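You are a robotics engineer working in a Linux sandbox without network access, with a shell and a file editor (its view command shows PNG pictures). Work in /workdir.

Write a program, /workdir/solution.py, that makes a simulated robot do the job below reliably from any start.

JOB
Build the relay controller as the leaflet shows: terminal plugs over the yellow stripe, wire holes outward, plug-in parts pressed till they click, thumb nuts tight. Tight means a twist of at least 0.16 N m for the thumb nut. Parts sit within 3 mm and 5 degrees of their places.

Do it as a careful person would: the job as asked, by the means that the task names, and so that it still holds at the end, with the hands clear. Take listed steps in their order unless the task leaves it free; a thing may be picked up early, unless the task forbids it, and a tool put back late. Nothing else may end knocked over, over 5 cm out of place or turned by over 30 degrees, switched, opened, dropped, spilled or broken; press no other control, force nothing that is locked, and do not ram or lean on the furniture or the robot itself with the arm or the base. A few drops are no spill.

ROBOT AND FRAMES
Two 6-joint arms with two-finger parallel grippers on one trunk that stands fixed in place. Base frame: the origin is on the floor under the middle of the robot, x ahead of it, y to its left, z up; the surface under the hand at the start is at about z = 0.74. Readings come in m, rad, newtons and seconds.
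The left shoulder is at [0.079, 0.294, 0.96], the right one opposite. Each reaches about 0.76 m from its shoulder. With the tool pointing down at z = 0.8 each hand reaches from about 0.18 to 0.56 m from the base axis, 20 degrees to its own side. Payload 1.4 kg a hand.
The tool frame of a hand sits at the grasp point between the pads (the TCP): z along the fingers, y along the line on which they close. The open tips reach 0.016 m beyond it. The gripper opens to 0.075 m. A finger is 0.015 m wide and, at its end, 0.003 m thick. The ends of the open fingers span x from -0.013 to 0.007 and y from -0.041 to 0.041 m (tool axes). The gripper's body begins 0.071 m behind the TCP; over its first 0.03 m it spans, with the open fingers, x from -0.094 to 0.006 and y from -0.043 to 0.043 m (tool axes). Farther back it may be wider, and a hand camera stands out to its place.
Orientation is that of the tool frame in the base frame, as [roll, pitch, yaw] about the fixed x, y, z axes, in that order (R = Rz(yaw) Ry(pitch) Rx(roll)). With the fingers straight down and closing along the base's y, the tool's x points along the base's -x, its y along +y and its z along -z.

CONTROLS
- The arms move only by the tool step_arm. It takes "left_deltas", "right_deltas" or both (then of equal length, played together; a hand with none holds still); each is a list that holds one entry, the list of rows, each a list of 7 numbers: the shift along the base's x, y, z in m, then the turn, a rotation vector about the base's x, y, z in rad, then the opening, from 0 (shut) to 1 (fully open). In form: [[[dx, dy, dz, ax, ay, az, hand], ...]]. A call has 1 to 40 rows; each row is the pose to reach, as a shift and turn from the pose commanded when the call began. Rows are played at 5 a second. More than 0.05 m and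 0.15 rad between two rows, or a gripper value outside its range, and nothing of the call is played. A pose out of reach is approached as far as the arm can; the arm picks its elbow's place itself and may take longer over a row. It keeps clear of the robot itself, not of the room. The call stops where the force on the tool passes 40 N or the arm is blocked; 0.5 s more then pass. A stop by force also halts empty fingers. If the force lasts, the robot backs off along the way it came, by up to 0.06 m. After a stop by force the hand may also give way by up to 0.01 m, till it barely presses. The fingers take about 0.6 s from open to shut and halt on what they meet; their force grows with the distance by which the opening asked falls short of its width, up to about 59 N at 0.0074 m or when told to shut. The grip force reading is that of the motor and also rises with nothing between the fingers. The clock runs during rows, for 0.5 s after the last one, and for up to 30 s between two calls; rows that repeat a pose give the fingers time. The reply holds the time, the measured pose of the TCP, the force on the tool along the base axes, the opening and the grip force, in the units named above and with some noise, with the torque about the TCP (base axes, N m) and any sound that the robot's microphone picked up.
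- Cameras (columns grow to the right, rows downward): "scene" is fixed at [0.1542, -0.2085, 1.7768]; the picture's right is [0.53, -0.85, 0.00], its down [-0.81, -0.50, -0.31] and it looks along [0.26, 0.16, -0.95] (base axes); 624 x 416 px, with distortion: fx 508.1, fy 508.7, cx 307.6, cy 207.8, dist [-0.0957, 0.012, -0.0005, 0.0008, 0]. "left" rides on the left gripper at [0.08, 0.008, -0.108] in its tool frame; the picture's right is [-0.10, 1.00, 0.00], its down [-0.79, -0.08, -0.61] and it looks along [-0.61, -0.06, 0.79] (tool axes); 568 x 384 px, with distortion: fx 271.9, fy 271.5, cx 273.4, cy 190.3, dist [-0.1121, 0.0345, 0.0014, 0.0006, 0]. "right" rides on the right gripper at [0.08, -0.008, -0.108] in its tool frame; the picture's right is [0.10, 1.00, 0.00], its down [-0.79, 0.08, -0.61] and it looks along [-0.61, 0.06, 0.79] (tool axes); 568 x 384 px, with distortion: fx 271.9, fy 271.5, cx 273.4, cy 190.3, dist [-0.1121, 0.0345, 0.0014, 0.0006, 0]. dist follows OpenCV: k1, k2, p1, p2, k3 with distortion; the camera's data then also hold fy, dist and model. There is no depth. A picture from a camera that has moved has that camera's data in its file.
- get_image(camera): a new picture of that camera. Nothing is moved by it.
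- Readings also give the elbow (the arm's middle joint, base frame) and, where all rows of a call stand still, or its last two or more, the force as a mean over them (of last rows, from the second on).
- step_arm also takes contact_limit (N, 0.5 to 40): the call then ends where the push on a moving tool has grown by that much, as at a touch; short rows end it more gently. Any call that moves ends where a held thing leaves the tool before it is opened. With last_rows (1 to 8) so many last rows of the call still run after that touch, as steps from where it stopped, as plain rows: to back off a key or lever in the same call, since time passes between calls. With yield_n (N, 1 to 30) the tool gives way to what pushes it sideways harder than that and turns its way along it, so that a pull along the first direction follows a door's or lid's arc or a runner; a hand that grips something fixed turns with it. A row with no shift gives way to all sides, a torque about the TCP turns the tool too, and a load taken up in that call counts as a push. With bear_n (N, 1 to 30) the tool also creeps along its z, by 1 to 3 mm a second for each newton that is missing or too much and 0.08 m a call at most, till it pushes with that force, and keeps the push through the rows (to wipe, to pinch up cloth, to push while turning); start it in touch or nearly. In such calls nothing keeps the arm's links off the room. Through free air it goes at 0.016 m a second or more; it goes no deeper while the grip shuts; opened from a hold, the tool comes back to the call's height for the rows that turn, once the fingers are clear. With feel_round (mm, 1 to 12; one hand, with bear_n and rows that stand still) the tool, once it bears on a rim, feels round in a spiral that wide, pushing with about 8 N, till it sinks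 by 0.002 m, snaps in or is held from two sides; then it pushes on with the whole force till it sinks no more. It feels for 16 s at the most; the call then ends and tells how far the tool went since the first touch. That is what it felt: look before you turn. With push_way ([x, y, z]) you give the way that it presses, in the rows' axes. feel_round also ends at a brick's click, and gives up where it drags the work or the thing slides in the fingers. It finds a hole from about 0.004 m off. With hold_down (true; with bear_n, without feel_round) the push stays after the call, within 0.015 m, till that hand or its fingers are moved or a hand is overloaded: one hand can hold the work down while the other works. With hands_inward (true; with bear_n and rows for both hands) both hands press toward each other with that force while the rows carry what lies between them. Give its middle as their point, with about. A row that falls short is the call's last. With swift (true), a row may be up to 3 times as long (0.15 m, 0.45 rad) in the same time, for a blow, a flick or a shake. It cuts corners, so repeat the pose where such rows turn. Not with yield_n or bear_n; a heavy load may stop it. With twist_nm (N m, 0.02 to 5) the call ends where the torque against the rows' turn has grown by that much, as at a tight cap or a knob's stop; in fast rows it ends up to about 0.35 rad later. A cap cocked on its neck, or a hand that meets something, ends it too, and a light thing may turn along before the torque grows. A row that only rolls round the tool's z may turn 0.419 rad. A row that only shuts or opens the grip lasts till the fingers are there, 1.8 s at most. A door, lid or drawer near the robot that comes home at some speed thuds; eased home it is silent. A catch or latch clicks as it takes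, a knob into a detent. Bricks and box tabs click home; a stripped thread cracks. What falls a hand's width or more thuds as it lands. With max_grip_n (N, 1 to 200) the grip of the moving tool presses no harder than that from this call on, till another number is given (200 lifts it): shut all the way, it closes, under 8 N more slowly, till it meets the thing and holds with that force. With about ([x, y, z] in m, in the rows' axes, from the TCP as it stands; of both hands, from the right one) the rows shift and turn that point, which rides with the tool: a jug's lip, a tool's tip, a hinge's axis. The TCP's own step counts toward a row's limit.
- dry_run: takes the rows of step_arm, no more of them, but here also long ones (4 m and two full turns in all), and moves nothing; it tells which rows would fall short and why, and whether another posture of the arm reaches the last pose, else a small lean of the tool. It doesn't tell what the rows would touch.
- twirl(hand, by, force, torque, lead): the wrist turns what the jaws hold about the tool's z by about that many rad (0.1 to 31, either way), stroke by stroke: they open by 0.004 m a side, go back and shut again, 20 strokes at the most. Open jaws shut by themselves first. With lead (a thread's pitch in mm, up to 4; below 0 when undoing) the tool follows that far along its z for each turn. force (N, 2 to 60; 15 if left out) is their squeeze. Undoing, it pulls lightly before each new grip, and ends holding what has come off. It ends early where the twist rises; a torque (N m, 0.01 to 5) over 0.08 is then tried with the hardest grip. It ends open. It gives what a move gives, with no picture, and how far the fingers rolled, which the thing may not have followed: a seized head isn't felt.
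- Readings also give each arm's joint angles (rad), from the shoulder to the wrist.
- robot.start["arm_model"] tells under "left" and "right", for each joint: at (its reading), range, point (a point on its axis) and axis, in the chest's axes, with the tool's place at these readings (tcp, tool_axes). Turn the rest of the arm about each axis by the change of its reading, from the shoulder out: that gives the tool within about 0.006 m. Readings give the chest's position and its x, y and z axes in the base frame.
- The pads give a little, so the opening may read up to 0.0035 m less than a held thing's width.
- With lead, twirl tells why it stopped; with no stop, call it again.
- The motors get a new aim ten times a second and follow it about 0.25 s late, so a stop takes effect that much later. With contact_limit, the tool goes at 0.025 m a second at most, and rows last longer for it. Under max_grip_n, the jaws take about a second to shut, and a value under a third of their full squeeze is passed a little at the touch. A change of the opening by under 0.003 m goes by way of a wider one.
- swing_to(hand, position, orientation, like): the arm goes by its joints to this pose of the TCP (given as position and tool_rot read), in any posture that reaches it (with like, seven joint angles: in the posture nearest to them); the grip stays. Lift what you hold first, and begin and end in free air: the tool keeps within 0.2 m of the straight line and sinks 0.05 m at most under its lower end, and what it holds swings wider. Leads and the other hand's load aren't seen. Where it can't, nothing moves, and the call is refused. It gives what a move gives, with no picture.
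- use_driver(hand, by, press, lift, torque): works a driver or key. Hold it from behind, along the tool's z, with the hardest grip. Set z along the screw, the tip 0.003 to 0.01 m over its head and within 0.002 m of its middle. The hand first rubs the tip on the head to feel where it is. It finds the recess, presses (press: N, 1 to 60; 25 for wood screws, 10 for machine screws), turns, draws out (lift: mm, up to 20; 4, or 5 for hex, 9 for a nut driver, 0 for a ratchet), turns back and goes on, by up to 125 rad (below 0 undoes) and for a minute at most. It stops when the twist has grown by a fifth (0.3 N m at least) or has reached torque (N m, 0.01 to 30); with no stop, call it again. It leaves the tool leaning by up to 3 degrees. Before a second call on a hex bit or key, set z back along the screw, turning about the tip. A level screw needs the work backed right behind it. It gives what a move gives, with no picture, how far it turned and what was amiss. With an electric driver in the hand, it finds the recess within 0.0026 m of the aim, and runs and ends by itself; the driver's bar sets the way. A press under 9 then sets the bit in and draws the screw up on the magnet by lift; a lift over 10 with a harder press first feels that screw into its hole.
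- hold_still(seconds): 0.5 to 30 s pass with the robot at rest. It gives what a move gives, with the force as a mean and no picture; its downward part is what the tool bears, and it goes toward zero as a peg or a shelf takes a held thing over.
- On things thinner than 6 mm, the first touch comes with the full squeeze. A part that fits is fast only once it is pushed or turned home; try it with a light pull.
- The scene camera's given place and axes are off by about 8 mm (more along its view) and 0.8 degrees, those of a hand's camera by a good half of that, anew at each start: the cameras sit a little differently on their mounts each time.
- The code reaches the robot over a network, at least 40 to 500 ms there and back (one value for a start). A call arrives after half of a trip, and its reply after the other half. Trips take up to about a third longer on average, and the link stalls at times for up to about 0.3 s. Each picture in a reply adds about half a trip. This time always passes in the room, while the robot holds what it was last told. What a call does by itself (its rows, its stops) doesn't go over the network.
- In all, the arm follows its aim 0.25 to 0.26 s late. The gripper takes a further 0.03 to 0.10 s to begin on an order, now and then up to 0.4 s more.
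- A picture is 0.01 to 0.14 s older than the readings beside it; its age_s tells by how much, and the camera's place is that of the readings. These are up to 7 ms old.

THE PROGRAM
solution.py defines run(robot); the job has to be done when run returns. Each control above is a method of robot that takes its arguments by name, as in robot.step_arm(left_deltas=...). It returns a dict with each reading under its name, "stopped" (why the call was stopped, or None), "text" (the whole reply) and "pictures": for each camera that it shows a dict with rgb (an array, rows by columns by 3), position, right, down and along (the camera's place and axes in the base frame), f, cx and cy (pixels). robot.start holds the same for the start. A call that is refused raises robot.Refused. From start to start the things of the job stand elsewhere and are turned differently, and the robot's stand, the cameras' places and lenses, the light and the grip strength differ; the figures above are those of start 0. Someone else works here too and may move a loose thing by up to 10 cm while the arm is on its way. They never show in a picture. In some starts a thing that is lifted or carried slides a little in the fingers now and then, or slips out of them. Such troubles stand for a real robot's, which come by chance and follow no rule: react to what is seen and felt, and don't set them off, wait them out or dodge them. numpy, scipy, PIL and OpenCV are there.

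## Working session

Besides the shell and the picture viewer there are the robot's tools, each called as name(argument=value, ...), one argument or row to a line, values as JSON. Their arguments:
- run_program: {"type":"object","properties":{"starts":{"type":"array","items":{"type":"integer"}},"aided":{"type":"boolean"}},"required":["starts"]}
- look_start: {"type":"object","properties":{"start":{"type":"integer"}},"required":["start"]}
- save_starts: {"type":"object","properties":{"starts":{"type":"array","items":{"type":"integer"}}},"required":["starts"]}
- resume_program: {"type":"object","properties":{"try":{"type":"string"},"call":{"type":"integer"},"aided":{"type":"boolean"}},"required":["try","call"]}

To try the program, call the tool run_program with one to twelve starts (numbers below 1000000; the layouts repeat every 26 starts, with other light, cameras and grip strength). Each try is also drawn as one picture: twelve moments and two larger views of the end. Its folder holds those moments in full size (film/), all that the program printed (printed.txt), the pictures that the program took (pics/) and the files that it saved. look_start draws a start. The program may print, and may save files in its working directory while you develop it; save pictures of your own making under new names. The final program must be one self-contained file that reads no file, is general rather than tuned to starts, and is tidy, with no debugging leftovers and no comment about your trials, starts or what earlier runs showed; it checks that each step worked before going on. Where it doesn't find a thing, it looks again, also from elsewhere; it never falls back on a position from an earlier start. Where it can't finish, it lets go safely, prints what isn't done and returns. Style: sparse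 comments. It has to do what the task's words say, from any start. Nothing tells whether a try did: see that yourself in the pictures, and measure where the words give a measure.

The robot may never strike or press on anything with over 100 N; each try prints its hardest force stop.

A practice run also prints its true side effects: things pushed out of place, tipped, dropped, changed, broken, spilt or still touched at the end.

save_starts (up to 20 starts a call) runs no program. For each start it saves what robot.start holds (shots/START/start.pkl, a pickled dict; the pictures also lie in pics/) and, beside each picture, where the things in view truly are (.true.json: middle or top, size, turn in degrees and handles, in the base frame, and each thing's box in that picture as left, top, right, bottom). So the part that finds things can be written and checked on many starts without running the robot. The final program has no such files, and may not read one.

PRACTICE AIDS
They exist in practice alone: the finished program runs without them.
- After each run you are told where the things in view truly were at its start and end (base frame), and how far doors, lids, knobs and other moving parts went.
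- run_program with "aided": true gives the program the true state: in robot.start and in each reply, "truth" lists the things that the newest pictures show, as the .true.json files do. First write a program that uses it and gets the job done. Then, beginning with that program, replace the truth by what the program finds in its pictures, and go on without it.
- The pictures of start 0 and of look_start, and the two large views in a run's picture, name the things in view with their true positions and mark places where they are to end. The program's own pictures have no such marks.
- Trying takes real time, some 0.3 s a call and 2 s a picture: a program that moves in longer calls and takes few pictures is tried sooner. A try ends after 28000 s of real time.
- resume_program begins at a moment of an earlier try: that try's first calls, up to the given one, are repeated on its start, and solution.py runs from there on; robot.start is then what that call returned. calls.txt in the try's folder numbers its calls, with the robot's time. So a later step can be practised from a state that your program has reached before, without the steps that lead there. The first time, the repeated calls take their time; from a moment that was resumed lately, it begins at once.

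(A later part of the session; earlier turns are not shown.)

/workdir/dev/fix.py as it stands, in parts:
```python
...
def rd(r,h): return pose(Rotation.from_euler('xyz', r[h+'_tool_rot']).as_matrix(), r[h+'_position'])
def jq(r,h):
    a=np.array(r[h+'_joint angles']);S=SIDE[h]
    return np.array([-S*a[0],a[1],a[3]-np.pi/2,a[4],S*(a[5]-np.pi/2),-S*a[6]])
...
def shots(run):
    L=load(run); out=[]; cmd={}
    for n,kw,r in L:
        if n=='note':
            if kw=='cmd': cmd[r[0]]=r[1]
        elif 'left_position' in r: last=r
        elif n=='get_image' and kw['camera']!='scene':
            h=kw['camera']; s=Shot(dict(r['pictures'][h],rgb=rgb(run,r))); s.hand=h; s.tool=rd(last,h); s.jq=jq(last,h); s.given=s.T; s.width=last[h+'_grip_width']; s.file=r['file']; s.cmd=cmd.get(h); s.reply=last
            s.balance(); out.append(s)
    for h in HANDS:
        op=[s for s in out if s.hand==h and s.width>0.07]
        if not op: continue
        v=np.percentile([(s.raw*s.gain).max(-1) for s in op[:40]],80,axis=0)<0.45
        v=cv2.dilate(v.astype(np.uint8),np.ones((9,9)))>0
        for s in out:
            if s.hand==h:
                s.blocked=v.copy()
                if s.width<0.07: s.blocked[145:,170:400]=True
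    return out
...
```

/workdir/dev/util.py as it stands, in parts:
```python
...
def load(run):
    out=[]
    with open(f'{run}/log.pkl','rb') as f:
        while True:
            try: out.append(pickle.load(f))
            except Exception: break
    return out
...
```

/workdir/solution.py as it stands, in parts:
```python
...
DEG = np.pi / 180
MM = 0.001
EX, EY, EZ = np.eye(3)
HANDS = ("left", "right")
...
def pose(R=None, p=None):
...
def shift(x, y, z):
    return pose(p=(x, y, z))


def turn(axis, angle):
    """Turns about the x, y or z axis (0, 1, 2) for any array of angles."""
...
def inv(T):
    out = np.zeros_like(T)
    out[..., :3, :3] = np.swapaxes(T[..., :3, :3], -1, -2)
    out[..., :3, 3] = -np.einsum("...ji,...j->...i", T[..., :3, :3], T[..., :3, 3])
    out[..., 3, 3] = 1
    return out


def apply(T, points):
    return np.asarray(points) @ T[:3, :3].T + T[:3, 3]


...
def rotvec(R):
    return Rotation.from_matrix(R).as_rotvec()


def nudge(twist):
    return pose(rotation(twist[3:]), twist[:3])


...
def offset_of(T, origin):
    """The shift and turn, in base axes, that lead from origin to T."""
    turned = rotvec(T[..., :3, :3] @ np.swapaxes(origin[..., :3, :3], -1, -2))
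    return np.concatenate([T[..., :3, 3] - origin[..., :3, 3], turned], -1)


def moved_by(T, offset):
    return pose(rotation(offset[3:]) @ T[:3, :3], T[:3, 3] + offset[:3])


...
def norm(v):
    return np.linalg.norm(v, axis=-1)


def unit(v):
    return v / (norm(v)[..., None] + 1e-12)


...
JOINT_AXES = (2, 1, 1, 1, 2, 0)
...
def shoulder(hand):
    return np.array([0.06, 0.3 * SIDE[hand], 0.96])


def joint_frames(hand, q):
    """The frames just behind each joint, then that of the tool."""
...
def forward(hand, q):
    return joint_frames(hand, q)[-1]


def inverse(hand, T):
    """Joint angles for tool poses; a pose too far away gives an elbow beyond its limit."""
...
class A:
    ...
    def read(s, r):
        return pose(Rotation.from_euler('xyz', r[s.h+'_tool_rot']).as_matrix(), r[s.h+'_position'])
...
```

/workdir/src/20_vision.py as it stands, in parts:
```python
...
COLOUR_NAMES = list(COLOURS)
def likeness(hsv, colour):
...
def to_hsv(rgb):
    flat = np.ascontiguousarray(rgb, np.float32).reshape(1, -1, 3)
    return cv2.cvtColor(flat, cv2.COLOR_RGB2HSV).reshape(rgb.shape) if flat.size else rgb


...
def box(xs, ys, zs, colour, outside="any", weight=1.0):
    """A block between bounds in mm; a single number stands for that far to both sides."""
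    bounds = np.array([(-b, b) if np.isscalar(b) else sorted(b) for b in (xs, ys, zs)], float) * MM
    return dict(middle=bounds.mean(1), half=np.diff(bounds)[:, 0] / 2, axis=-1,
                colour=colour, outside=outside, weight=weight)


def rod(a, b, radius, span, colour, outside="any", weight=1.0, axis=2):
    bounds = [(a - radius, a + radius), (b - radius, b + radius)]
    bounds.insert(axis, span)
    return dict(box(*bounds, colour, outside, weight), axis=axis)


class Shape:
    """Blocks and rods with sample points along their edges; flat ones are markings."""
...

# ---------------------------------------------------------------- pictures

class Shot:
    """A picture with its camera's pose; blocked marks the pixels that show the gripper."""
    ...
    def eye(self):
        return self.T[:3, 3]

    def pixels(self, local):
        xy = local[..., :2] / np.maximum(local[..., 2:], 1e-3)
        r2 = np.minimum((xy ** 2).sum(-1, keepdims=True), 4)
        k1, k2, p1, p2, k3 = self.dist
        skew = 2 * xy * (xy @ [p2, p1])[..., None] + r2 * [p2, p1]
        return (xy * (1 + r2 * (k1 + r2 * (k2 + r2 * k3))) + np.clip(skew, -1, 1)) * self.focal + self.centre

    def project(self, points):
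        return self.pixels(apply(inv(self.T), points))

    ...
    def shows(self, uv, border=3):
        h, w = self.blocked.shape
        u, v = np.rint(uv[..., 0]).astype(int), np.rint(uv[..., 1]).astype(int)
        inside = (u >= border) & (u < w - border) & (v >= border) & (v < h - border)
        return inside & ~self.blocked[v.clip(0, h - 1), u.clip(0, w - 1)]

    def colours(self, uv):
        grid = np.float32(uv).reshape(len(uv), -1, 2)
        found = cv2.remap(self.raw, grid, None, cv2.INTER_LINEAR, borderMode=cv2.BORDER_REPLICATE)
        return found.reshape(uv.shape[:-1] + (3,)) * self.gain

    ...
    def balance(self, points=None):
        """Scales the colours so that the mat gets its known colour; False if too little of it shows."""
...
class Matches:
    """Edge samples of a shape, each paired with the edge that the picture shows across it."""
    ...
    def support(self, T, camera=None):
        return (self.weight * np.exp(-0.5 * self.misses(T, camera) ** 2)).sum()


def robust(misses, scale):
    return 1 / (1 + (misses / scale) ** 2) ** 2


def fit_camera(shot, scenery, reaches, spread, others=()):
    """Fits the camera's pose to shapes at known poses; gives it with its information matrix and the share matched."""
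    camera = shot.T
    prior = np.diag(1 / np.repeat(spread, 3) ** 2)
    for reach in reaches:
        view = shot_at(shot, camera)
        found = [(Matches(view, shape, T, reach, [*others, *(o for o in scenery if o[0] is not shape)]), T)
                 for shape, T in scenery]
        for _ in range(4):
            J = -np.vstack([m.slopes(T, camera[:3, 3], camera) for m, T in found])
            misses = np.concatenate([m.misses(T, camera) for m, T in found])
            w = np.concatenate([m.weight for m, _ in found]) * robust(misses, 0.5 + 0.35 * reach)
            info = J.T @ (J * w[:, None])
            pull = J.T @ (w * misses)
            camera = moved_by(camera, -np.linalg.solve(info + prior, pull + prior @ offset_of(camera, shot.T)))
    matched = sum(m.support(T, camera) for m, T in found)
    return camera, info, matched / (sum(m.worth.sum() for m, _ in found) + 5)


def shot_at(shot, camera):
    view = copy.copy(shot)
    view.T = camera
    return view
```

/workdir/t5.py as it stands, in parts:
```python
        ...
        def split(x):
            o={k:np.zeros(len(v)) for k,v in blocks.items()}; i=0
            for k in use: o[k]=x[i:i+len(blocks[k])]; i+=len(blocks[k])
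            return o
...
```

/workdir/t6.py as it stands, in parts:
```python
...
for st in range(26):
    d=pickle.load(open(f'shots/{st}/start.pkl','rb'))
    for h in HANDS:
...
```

```bash
cd /workdir
cat > src/30_models.py <<'EOF'

# ---------------------------------------------------------------- the kit
# All places are in the mat's frame: origin under the middle of the base plate, x away from the yellow stripe.
# A part's own frame has these axes once it is fitted, and its origin in the middle of its underside.

CORNERS = list(itertools.product((1, -1), (1, -1)))
TABLE_Z = -8 * MM
PLATE_Z = 5.6 * MM
STUD_TOP = 67.7 * MM
STUDS = [np.array([52.5 * a, 80 * b]) * MM for a, b in CORNERS]


def around(middle, half):
    return middle - half, middle + half


def level(z):
    return z, z


def fixture_solids():
    solids = [box((-94.3, 203.5), 387.5, (-8, 0), "mat", "pale", 0.3),
              box(73.3, 104.3, (0, 5.6), "pale", "mat", 0.5),
              box((-73.5, -64.1), 60, level(5.6), "amber"),
              box((188, 199), 55, level(0), "amber", weight=0.5)]
    for a, b in CORNERS:
        solids += [box(around(25 * a, 6.9), around(97 * b, 1.9), level(5.6), "dark", "pale"),
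                   rod(52.5 * a, 80 * b, 2.2, (5.6, 67.7), "any", weight=0.3),
                   box((73.6 * a, 82.5 * a), (75.2 * b, 113.5 * b), (0, 5), "dark"),
                   box((50.2 * a, 82.5 * a), (105 * b, 113.5 * b), (0, 5), "dark")]
    solids += [box((-69.6, 39.7), around(y, 3.85), (0, 7.8), "dark", "mat") for y in (195, 295, -195, -295)]
    return solids


FIXTURE = Shape(fixture_solids(), 6)
MAT_POINTS = np.array([(x, y, 0) for x in range(-85, 200, 15) for y in range(-375, 380, 15)
                       if x > 90 or abs(y) > 120]) * MM


# ---------------------------------------------------------------- the gripper

# The outline that the hand's camera sees of a finger, in mm in the tool frame, y counted from its pad.
FINGER_OUTLINE = np.array([[7.3, 21.34, -46.35], [7.29, 7.34, -12.91], [7.06, 2.53, 14.69], [6.39, 0.05, 14.67],
                           [-4.11, 0.14, 15.15], [-16.57, 0.11, 1.28], [-48.42, 2.29, -33.78]]) * MM
FINGER_HULLS = [np.array(hull) * MM for hull in (
    [[7, 0, 15], [7, 2.5, 15], [-4, 0, 15], [-4, 2.5, 15], [7.3, 0, -13], [7.3, 7.4, -13], [-29, 0, -13], [-29, 7.4, -13]],
    [[7.3, 0, -13], [7.3, 7.4, -13], [-29, 0, -13], [-29, 7.4, -13], [7.3, 24, -52], [7.3, 24, -71], [7.3, 1, -71],
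     [-65, 2, -52], [-65, 24, -52], [-80, 2, -71], [-80, 24, -71]])]
PALM_HULL = np.array(list(itertools.product((-94, 7), (-58, 58), (-63, -100)))) * MM
FULL_OPENING = 0.075


class Fingers:
    """The outline of both fingers at one opening, for matching like a Shape."""

    def __init__(self, width):
        self.weight = np.ones(1)
        self.colour, self.outside = (np.array([COLOUR_NAMES.index(c)]) for c in ("dark", "any"))
        rows = []
        for a, b, n in zip(FINGER_OUTLINE, FINGER_OUTLINE[1:], (16, 12, 2, 2, 4, 24)):
            along = unit(b - a)
            for t, side in itertools.product((np.arange(n) + 0.5) / n, (1, -1)):
                rows.append(np.array([a + t * (b - a) + EY * width / 2, along, np.cross(along, EZ - EX)]) * [1, side, 1])
        self.rows = np.array(rows)

    def edges(self, eye):
        n = len(self.rows)
        return np.zeros(n, int), *self.rows.transpose(1, 0, 2), np.ones(n, bool)


def gripper_mask(shot, mount, width):
    hulls = [(hull + EY * width / 2) * [1, side, 1] for hull in FINGER_HULLS for side in (1, -1)] + [PALM_HULL]
    mask = np.zeros(shot.blocked.shape, np.uint8)
    for hull in hulls:
        uv = shot.pixels(apply(inv(mount), (hull[:, None] + hull).reshape(-1, 3) / 2))
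        cv2.fillConvexPoly(mask, cv2.convexHull(np.int32(np.rint(uv))), 1)
    return cv2.dilate(mask, np.ones((5, 5), np.uint8)) > 0

EOF
python3 - <<'EOF'
s=open('/workdir/src/20_vision.py').read()
i=s.index('def fit_camera'); j=s.index('def shot_at')
s=s[:i]+'''def spread(shifts, turns):
    return np.diag(np.r_[np.broadcast_to(shifts, 3), np.broadcast_to(turns, 3)] ** 2)


def fit_camera(shots, scenery, reaches, doubt, others=()):
    """Fits the pose that these pictures share to shapes at known poses.

    Gives the pose, the information that the pictures hold on it, and the share of the edges found."""
    start = camera = shots[0].T
    prior = np.linalg.inv(doubt)
    for reach in reaches:
        found = [(Matches(shot_at(shot, camera), shape, T, reach, [*others, *(o for o in scenery if o[1] is not T)]), T)
                 for shape, T in scenery for shot in shots]
        for _ in range(3):
            J = -np.vstack([m.slopes(T, camera[:3, 3], camera) for m, T in found])
            misses = np.concatenate([m.misses(T, camera) for m, T in found])
            w = np.concatenate([m.weight for m, _ in found]) * robust(misses, 0.5 + 0.35 * reach)
            info = J.T @ (J * w[:, None])
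            pull = J.T @ (w * misses) + prior @ offset_of(camera, start)
            camera = moved_by(camera, -np.linalg.solve(info + prior, pull))
    matched = sum(m.support(T, camera) for m, T in found)
    return camera, info, matched / (sum(m.worth.sum() for m, _ in found) + 5)


'''+s[j:]
open('/workdir/src/20_vision.py','w').write(s)
EOF
cat > src/35_calib.py <<'EOF'

# ---------------------------------------------------------------- calibration

def match_mat(shot, guess, reach, turns):
    """The mat's pose, near the guess, that best explains the blue in a picture, and how well it does."""
    cell = 0.005
    xs, ys = np.arange(-0.15, 0.26, cell), np.arange(-0.44, 0.44, cell)
    X, Y = np.meshgrid(xs, ys, indexing="ij")
    pattern = np.where((X > -0.094) & (X < 0.204) & (abs(Y) < 0.388) & ((abs(X) > 0.075) | (abs(Y) > 0.106)), 1, -1)
    n = round(reach / cell)
    X, Y = np.meshgrid(*(a[0] + cell * np.arange(-n, len(a) + n) for a in (xs, ys)), indexing="ij")
    best = (-np.inf, guess)
    for angle in turns:
        T = guess @ turn(2, angle)
        uv = shot.project(apply(T, np.stack([X, Y, 0 * X], -1)))
        hsv = to_hsv(shot.colours(uv))
        evidence = (likeness(hsv, "mat") - 0.5 * likeness(hsv, "pale")) * shot.shows(uv)
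        score = cv2.matchTemplate(np.float32(evidence), np.float32(pattern), cv2.TM_CCORR) / pattern.size
        i, j = np.unravel_index(score.argmax(), score.shape)
        if score[i, j] > best[0]:
            best = (score[i, j], T @ shift((i - n) * cell, (j - n) * cell, 0))
    return best[1], best[0]


def gravity_torques(hand, q):
    frames = joint_frames(hand, q)
    places = [f[..., :3, 3] for f in frames]
    weights = [(1, 14.4, (places[1] + places[2]) / 2), (2, 9.6, (places[2] + places[3]) / 2),
               (3, 4.6, (places[3] + places[4]) / 2 + 0.03 * frames[3][..., :3, 2]),
               (5, 10.8, places[5] + 0.064 * frames[5][..., :3, 0])]
    torques = np.zeros(np.shape(q))
    for j in range(1, 5):
        arm = sum(w * (p - places[j]) for k, w, p in weights if k >= j)
        axis = frames[j][..., :3, JOINT_AXES[j]]
        torques[..., j] = arm[..., 0] * axis[..., 1] - arm[..., 1] * axis[..., 0]
    return torques


class Calibration:
    """Where the tool truly is, in the mat's frame, for given motor angles; learnt from the hand's pictures.

    The unknowns are the errors of the arm's foot and of its tool, the joints' offsets and their sag."""

    PRIOR = np.r_[np.zeros(18), 0, 0.001, 0, 0.008, 0.008, 0]
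    DOUBT = np.r_[0.02, 0.02, 0.006, 0.015, 0.015, 0.03, [0.002] * 3, [0.006] * 3, [0.03] * 6,
                  1e-6, 0.002, 0.003, 0.006, 0.006, 1e-6]
    PLAY = np.array([2.2, 1.2, 1.2, 1.5, 1.5, 1.5]) * 1e-3

    def __init__(self, hand, site):
        self.hand, self.site = hand, site
        self.x, self.doubt = self.PRIOR.copy(), np.diag(self.DOUBT ** 2)
        self.records = []

    def foot(self, x):
        at = pose(p=shoulder(self.hand))
        return inv(self.site) @ at @ nudge(x[:6]) @ inv(at)

    def bend(self, x, torques):
        return x[12:18] + x[18:] * torques + 0.0015 * np.tanh(torques / 0.05)

    def tool(self, q, x=None, torques=None):
        x = self.x if x is None else x
        torques = gravity_torques(self.hand, q) if torques is None else torques
        return self.foot(x) @ forward(self.hand, q + self.bend(x, torques)) @ nudge(x[6:12])

    def joints(self, T):
        q = inverse(self.hand, inv(self.foot(self.x)) @ T @ inv(nudge(self.x[6:12])))
        return q - self.bend(self.x, gravity_torques(self.hand, q))

    def slopes(self, q):
        torques = gravity_torques(self.hand, q)
        T = self.tool(q, self.x, torques)
        return T, np.stack([offset_of(self.tool(q, self.x + step, torques), T) for step in 1e-6 * np.eye(24)], -1) / 1e-6

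    def joint_slopes(self, q):
        return offset_of(self.tool(q + 1e-6 * np.eye(6)), self.tool(q)).T / 1e-6

    def scatter(self, q):
        J = self.joint_slopes(q) * self.PLAY
        return J @ J.T + spread(0.0002, 0.0005)

    def doubt_at(self, q):
        J = self.slopes(q)[1]
        return J @ self.doubt @ J.T + self.scatter(q)

    def learn(self, q, T, info):
        """Takes in a measured tool pose, unless a posture like it is on record."""
        if any(abs(q - known).max() < 0.12 for known, _, _ in self.records):
            return
        weight = np.linalg.solve(np.eye(6) + info @ self.scatter(q), info)
        self.records = self.records[-79:] + [(q, T, weight)]
        qs, poses, weights = map(np.array, zip(*self.records))
        prior = np.diag(self.DOUBT ** -2.0)
        for _ in range(3 if len(qs) < 6 else 1):
            predicted, J = self.slopes(qs)
            miss = offset_of(predicted, poses)
            strain = np.einsum("ni,nij,nj->n", miss, weights, miss) * (len(qs) >= 6)
            JW = np.einsum("nip,nij,n->pnj", J, weights, 1 / (1 + strain / 40)).reshape(24, -1)
            self.doubt = np.linalg.inv(JW @ J.reshape(-1, 24) + prior)
            self.x = self.x - self.doubt @ (JW @ miss.ravel() + prior @ (self.x - self.PRIOR))


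def lever(arm):
    """Maps a shift and turn about one point to the same about a point this far from it."""
    A = np.eye(6)
    A[:3, 3:] = np.cross(np.eye(3), arm).T
    return A


class HandCamera:
    def __init__(self, calibration, mount):
        self.calibration, self.nominal, self.mount = calibration, mount, mount

    def find_mount(self, pictures):
        """Finds how the camera sits on the hand from pictures of the open fingers."""
        shots = [shot_at(Shot(picture), self.nominal) for picture in pictures]
        for shot in shots:
            shot.balance()
        fingers = [(Fingers(FULL_OPENING), np.eye(4))]
        starts = [self.nominal @ nudge(np.r_[step, 0, 0, 0]) for step in 0.005 * np.r_[[0 * EX], np.eye(3), -np.eye(3)]]
        fits = [fit_camera([shot_at(s, start) for s in shots], fingers, (24, 12, 6, 3), spread(0.006, 0.004))
                for start in starts]
        rough = pose(self.nominal[:3, :3], max(fits, key=lambda fit: fit[2])[0][:3, 3])
        self.mount, _, share = fit_camera([shot_at(s, rough) for s in shots], fingers, (5, 3, 2, 1.5), spread(0.01, 0.008))
        return share

    def locate(self, picture, q, width, scenery, others):
        """The picture as a Shot whose pose is fitted to the scenery in it."""
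        calibration, shot = self.calibration, Shot(picture)
        tool = calibration.tool(q)
        shot.T = tool @ self.mount
        shot.blocked = gripper_mask(shot, self.mount, width)
        if not shot.balance(MAT_POINTS):
            shot.gain = getattr(self, "gain", shot.gain)
        self.gain = shot.gain
        to_camera = lever(shot.eye - tool[:3, 3])
        doubt = to_camera @ calibration.doubt_at(q) @ to_camera.T
        blur = shot.focal[0] * np.sqrt(np.trace(doubt[:3, :3]) / 0.2 ** 2 + np.trace(doubt[3:, 3:]))
        reaches = [r for r in (30, 18, 10, 6) if r < 2.2 * blur] + [4, 2]
        predicted = shot.T
        if not calibration.records:
            shot.T = inv(match_mat(shot, np.eye(4), 0.08, np.arange(-8, 9, 2) * DEG)[0]) @ shot.T
        camera, info, shot.share = fit_camera([shot], scenery, reaches, 2 * doubt, others)
        if shot.share > 0.35:
            shot.T = camera
            calibration.learn(q, camera @ inv(self.mount), to_camera.T @ info @ to_camera)
        else:
            shot.T = predicted
        shot.tool = shot.T @ inv(self.mount)
        return shot

EOF
cat > dev/lib.py <<'EOF'
import glob
for _f in sorted(glob.glob('/workdir/src/*.py')): exec(compile(open(_f).read(),_f,'exec'))
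_s=open('/workdir/dev/fix.py').read().split('\n',1)[1]; exec(_s)
def replay(run):
    L=load(run); st=L[0][2]
    sc=Shot(dict(st['pictures']['scene'],rgb=cv2.imread(f'{run}/pics/000_scene.png')[:,:,::-1].copy())); sc.balance()
    site,score=match_mat(sc,shift(.38,0,.748),0.25,np.arange(-10,11,2)*DEG)
    cams={h:HandCamera(Calibration(h,site),inv(rd(st,h))@Shot(dict(st['pictures'][h],rgb=sc.raw)).T) for h in HANDS}
    for h in HANDS: cams[h].find_mount([dict(st['pictures'][h],rgb=cv2.imread(f'{run}/pics/000_{h}.png')[:,:,::-1].copy())])
    S=[]; thing=None
    for n,kw,r in L:
        if n=='note':
            if kw=='thing': thing=r
        elif 'left_position' in r: last=r
        elif n=='get_image' and kw['camera']!='scene':
            h=kw['camera']; q=(jq(last,h)+inverse(h,rd(last,h)))/2; pred=cams[h].calibration.tool(q)
            s=cams[h].locate(dict(r['pictures'][h],rgb=rgb(run,r)),q,last[h+'_grip_width'],[(FIXTURE,np.eye(4))],[]); s.thing=thing; s.hand=h; s.file=r['file']; thing=None; s.innov=offset_of(s.tool,pred); S.append(s)
    return site,cams,S
EOF
cat > t2.py <<'EOF'
exec(open('dev/lib.py').read())
import time
for st in range(26):
    d=pickle.load(open(f'shots/{st}/start.pkl','rb')); sc=Shot(d['pictures']['scene']); sc.balance()
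    site,score=match_mat(sc,shift(.38,0,.748),0.25,np.arange(-10,11,2)*DEG); sh=[]
    for h in HANDS:
        c=HandCamera(Calibration(h,site),inv(rd(d,h))@Shot(d['pictures'][h]).T); sh.append(c.find_mount([d['pictures'][h]]))
        s=c.locate(d['pictures'][h],jq(d,h),.075,[(FIXTURE,np.eye(4))],[]); sh.append(s.share)
    print(st,site[:2,3],round(rotvec(site[:3,:3])[2]/DEG),'%.2f'%score,np.round(sh,2),end=' | ' if st%2==0 else '\n')
out={}
for st in (0,1,6,7,18):
    t=time.time(); site,cams,S=replay(f'runs/005_start{st}'); out[st]=(site,S)
    print(st,(time.time()-t)/len(S),' '.join('%d/%.0f'%(100*s.share,1e3*norm(s.innov[:3])) for s in S))
    for h in HANDS: print('   ',np.round(1e3*cams[h].calibration.x).astype(int))
pickle.dump(out,open('v/S.pkl','wb'))
EOF
python3 t2.py
```

```text
0 [ 0.355 -0.01 ] 0 0.58 [0.1  0.75 0.09 0.74] | 1 [ 0.415 -0.025] 0 0.32 [0.08 0.6  0.15 0.73]
2 [0.3641 0.0245] 2 0.51 [0.12 0.69 0.1  0.64] | 3 [0.41 0.01] 0 0.53 [0.19 0.49 0.16 0.57]
4 [ 0.415 -0.03 ] 0 0.50 [0.12 0.56 0.15 0.66] | 5 [ 0.405 -0.07 ] 0 0.42 [0.11 0.69 0.13 0.67]
6 [0.345 0.045] 0 0.51 [0.09 0.57 0.15 0.73] | 7 [ 0.335 -0.145] 0 0.54 [0.13 0.17 0.14 0.73]
8 [ 0.39 -0.01] 0 0.52 [0.24 0.61 0.11 0.61] | 9 [ 0.3369 -0.0565] 2 0.55 [0.19 0.76 0.09 0.79]
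10 [ 0.4  -0.06] 0 0.46 [0.13 0.64 0.14 0.64] | 11 [0.3511 0.031 ] -2 0.57 [0.1  0.61 0.11 0.57]
12 [ 0.39 -0.13] 0 0.58 [0.08 0.6  0.14 0.64] | 13 [ 0.355 -0.055] 0 0.49 [0.18 0.68 0.16 0.17]
14 [0.3221 0.0621] -2 0.45 [0.13 0.59 0.14 0.68] | 15 [ 0.335 -0.165] 0 0.52 [0.12 0.59 0.15 0.57]
16 [ 0.44  -0.065] 0 0.49 [0.16 0.53 0.11 0.54] | 17 [ 0.35  -0.105] 0 0.49 [0.11 0.62 0.15 0.69]
18 [ 0.4   -0.045] 0 0.52 [0.11 0.61 0.16 0.68] | 19 [ 0.39 -0.03] 0 0.43 [0.18 0.45 0.16 0.61]
20 [ 0.405 -0.07 ] 0 0.58 [0.13 0.43 0.17 0.72] | 21 [ 0.41  -0.135] 0 0.53 [0.14 0.62 0.1  0.73]
22 [0.3755 0.0152] -2 0.46 [0.1  0.7  0.2  0.76] | 23 [ 0.37  -0.115] 0 0.50 [0.11 0.71 0.17 0.66]
24 [ 0.3458 -0.1189] -2 0.56 [0.14 0.73 0.12 0.79] | 25 [ 0.3895 -0.0153] -2 0.56 [0.13 0.67 0.11 0.74]
0 0.04497442337182852 73/20 73/12 81/6 65/2 80/2 58/3 52/2 58/1 77/1 65/0 69/0 53/1 41/1 49/1 57/1 60/0 64/2 62/1 74/2 77/0 59/25 68/12 76/8 68/5 66/1 62/3 80/4 59/4 60/4 54/1 51/2 49/0 74/1 63/2 57/1 55/2 54/1 51/2 47/1 60/0 52/1 74/1 58/1 66/1 52/1 69/1 64/1 59/1 67/1 69/1 66/3 55/2
    [  3  -5   1   0 -14  -1  -9  -2  -2  -5  -2   0  -1   6  -7 -24   6 -12   0   1   1   7  11   0]
    [ 11  -5  -1   3 -16   2 -11  -6  11  -5   3   4   2   3  -1  -1 -19  51   0   1   2   6  10   0]
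1 0.04203491043626217 61/33 69/9 64/5 71/1 56/2 65/2 50/1 43/1 44/2 44/0 47/0 29/0 17/0 17/0 42/1 60/1 60/1 66/1 35/2 52/0 12/0 44/1 24/0 23/0 28/0 14/0 20/0 49/2 46/1 37/1 0/0 73/37 66/6 75/3 65/8 69/1 66/1 70/3 21/0 54/2 51/1 61/4 40/1 75/1 63/3 61/2 68/1 65/2 52/1 59/1 75/1 58/1 64/2 61/2 67/1 58/1 47/1
    [ 26 -20  -1  -2 -11  -4   0  -6   2   9  -8   2  -4   3   2  22  22 -18   0   1   1   7   8   0]
    [ 24 -24   2   3 -26  -3   4  -1 -15  -2   3   2  -3  14  -3  11  28  39   0   0   2  10  15   0]
6 0.03941981494426727 56/14 69/17 63/9 69/0 45/3 62/3 53/2 53/3 48/1 21/0 31/0 44/2 46/1 42/2 43/0 39/1 16/0 9/0 6/0 59/2 53/0 29/0 44/1 42/1 62/1 51/1 57/0 57/1 63/1 51/1 51/1 42/1 42/1 36/0 43/1 44/0 45/1 11/0 9/0 62/27 66/19 70/11 55/8 70/3 66/4 75/7 16/0 54/2 53/5 45/2 62/1 50/6 51/3 62/3 55/3 59/1 49/1 52/2 52/1 70/1 52/2 57/2 55/1 59/0
    [-10   0   1   0 -18  -3 -13  -3   2 -12   4   1  -3   8   3 -44  15  -1   0   1   0   8   9   0]
    [  1  -3  -6  -2  -6  -2 -20   4  16  -7  -4  -1  -2 -15   4   7  28   2   0   1  -1   5   8   0]
7 0.046372237752695555 25/0 19/0 56/41 48/11 46/7 63/3 14/0 42/5 13/0 32/0 45/4 36/3 1/0 0/0 8/0 41/3 7/0 35/2 47/2 58/3 0/0 14/0 8/0 36/2 32/0 58/1 3/0 12/0 73/18 64/5 65/2 58/4 76/1 70/1 69/2 68/2 63/1 50/0 64/1 73/2 72/1 85/1 70/1 67/1 66/1 69/0 79/0 75/1 72/0 65/1 66/1 66/1 66/1 72/0 49/1 17/0 61/1 49/1 34/0 34/0 46/0
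    [-12  18  17  -5  -8   4   2  -3 -11  -7  -5   1   4 -24  -2  -9 -26  10   0   1   1  21  20   0]
    [ -4   9   1   1 -24  -2  -2  -1  -7  -3  -4   1  -2   9   4  24  13  15   0   1   1   9   9   0]
18 0.04481189205961408 43/19 67/9 55/7 60/7 40/2 62/3 43/3 42/1 20/0 48/4 47/1 42/1 18/0 16/0 34/0 39/3 61/2 64/1 25/0 30/0 22/0 31/0 25/0 30/0 23/0 28/0 29/0 24/0 66/25 58/6 68/2 62/8 65/2 62/1 82/1 32/0 63/2 61/3 47/2 73/1 61/2 69/1 74/2 60/2 47/1 56/1 64/1 58/1 64/1 59/1 64/1 55/1 46/1
    [  1  10  -7  -1  -9   1 -10  -2   9   2   2   1   1  -6   4  -9  -7  -3   0   1  -1   2   3   0]
    [ 11   8   5   3 -14   4   3  -1 -14   7  -4   3   4   4   5  14 -18  56   0   1   2  12  19   0]
```

```bash
cd /workdir && ls -la . src dev v | head -100
```

```text
.:
total 80
drwxr-xr-x  9 agent agent  4096 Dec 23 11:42 .
drwxr-xr-x 22 root  root   4096 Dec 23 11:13 ..
drwxr-xr-x  2 agent agent  4096 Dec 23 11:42 dev
-rw-r--r--  1 agent agent   715 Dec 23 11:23 mont.py
drwxr-xr-x  2 agent agent  4096 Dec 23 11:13 pics
drwxr-xr-x 15 agent agent  4096 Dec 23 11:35 runs
drwxr-xr-x 28 agent agent  4096 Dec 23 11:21 shots
-rw-r--r--  1 agent agent 11322 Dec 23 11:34 solution.py
drwxr-xr-x  2 agent agent  4096 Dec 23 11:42 src
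drwxr-xr-x  3 agent agent  4096 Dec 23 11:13 start0
-rw-r--r--  1 agent agent  1140 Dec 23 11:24 t1.py
-rw-r--r--  1 agent agent   940 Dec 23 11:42 t2.py
-rw-r--r--  1 agent agent   456 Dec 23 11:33 t3.py
-rw-r--r--  1 agent agent  1868 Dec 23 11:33 t4.py
-rw-r--r--  1 agent agent  2281 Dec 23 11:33 t5.py
-rw-r--r--  1 agent agent  3575 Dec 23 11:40 t6.py
drwxr-xr-x  2 agent agent  4096 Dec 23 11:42 v

dev:
total 44
drwxr-xr-x 2 agent agent 4096 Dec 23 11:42 .
drwxr-xr-x 9 agent agent 4096 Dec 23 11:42 ..
-rw-r--r-- 1 agent agent 1019 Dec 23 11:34 e0.py
-rw-r--r-- 1 agent agent 2555 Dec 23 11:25 e1.py
-rw-r--r-- 1 agent agent 4430 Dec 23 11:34 e2.py
-rw-r--r-- 1 agent agent 5548 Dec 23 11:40 fix.py
-rw-r--r-- 1 agent agent 1187 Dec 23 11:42 lib.py
-rw-r--r-- 1 agent agent 1426 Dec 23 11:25 log.py
-rw-r--r-- 1 agent agent  378 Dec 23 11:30 util.py

src:
total 44
drwxr-xr-x 2 agent agent  4096 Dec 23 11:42 .
drwxr-xr-x 9 agent agent  4096 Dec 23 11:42 ..
-rw-r--r-- 1 agent agent  4447 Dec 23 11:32 10_kin.py
-rw-r--r-- 1 agent agent 14157 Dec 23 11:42 20_vision.py
-rw-r--r-- 1 agent agent  3610 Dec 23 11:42 30_models.py
-rw-r--r-- 1 agent agent  7130 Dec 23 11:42 35_calib.py

v:
total 260032
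drwxr-xr-x 2 agent agent      4096 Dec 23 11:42 .
drwxr-xr-x 9 agent agent      4096 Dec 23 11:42 ..
-rw-r--r-- 1 agent agent 250662103 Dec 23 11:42 S.pkl
-rw-r--r-- 1 agent agent    734943 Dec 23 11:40 a.png
-rw-r--r-- 1 agent agent   2911220 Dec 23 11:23 b.png
-rw-r--r-- 1 agent agent    347277 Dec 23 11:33 cal.pkl
-rw-r--r-- 1 agent agent   2250296 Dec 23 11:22 m0.png
-rw-r--r-- 1 agent agent   2418547 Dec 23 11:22 m12.png
-rw-r--r-- 1 agent agent   2261533 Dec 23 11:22 m18.png
-rw-r--r-- 1 agent agent   2244974 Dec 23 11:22 m24.png
-rw-r--r-- 1 agent agent   2348056 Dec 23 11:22 m6.png
-rw-r--r-- 1 agent agent     62689 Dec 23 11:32 res.pkl
```

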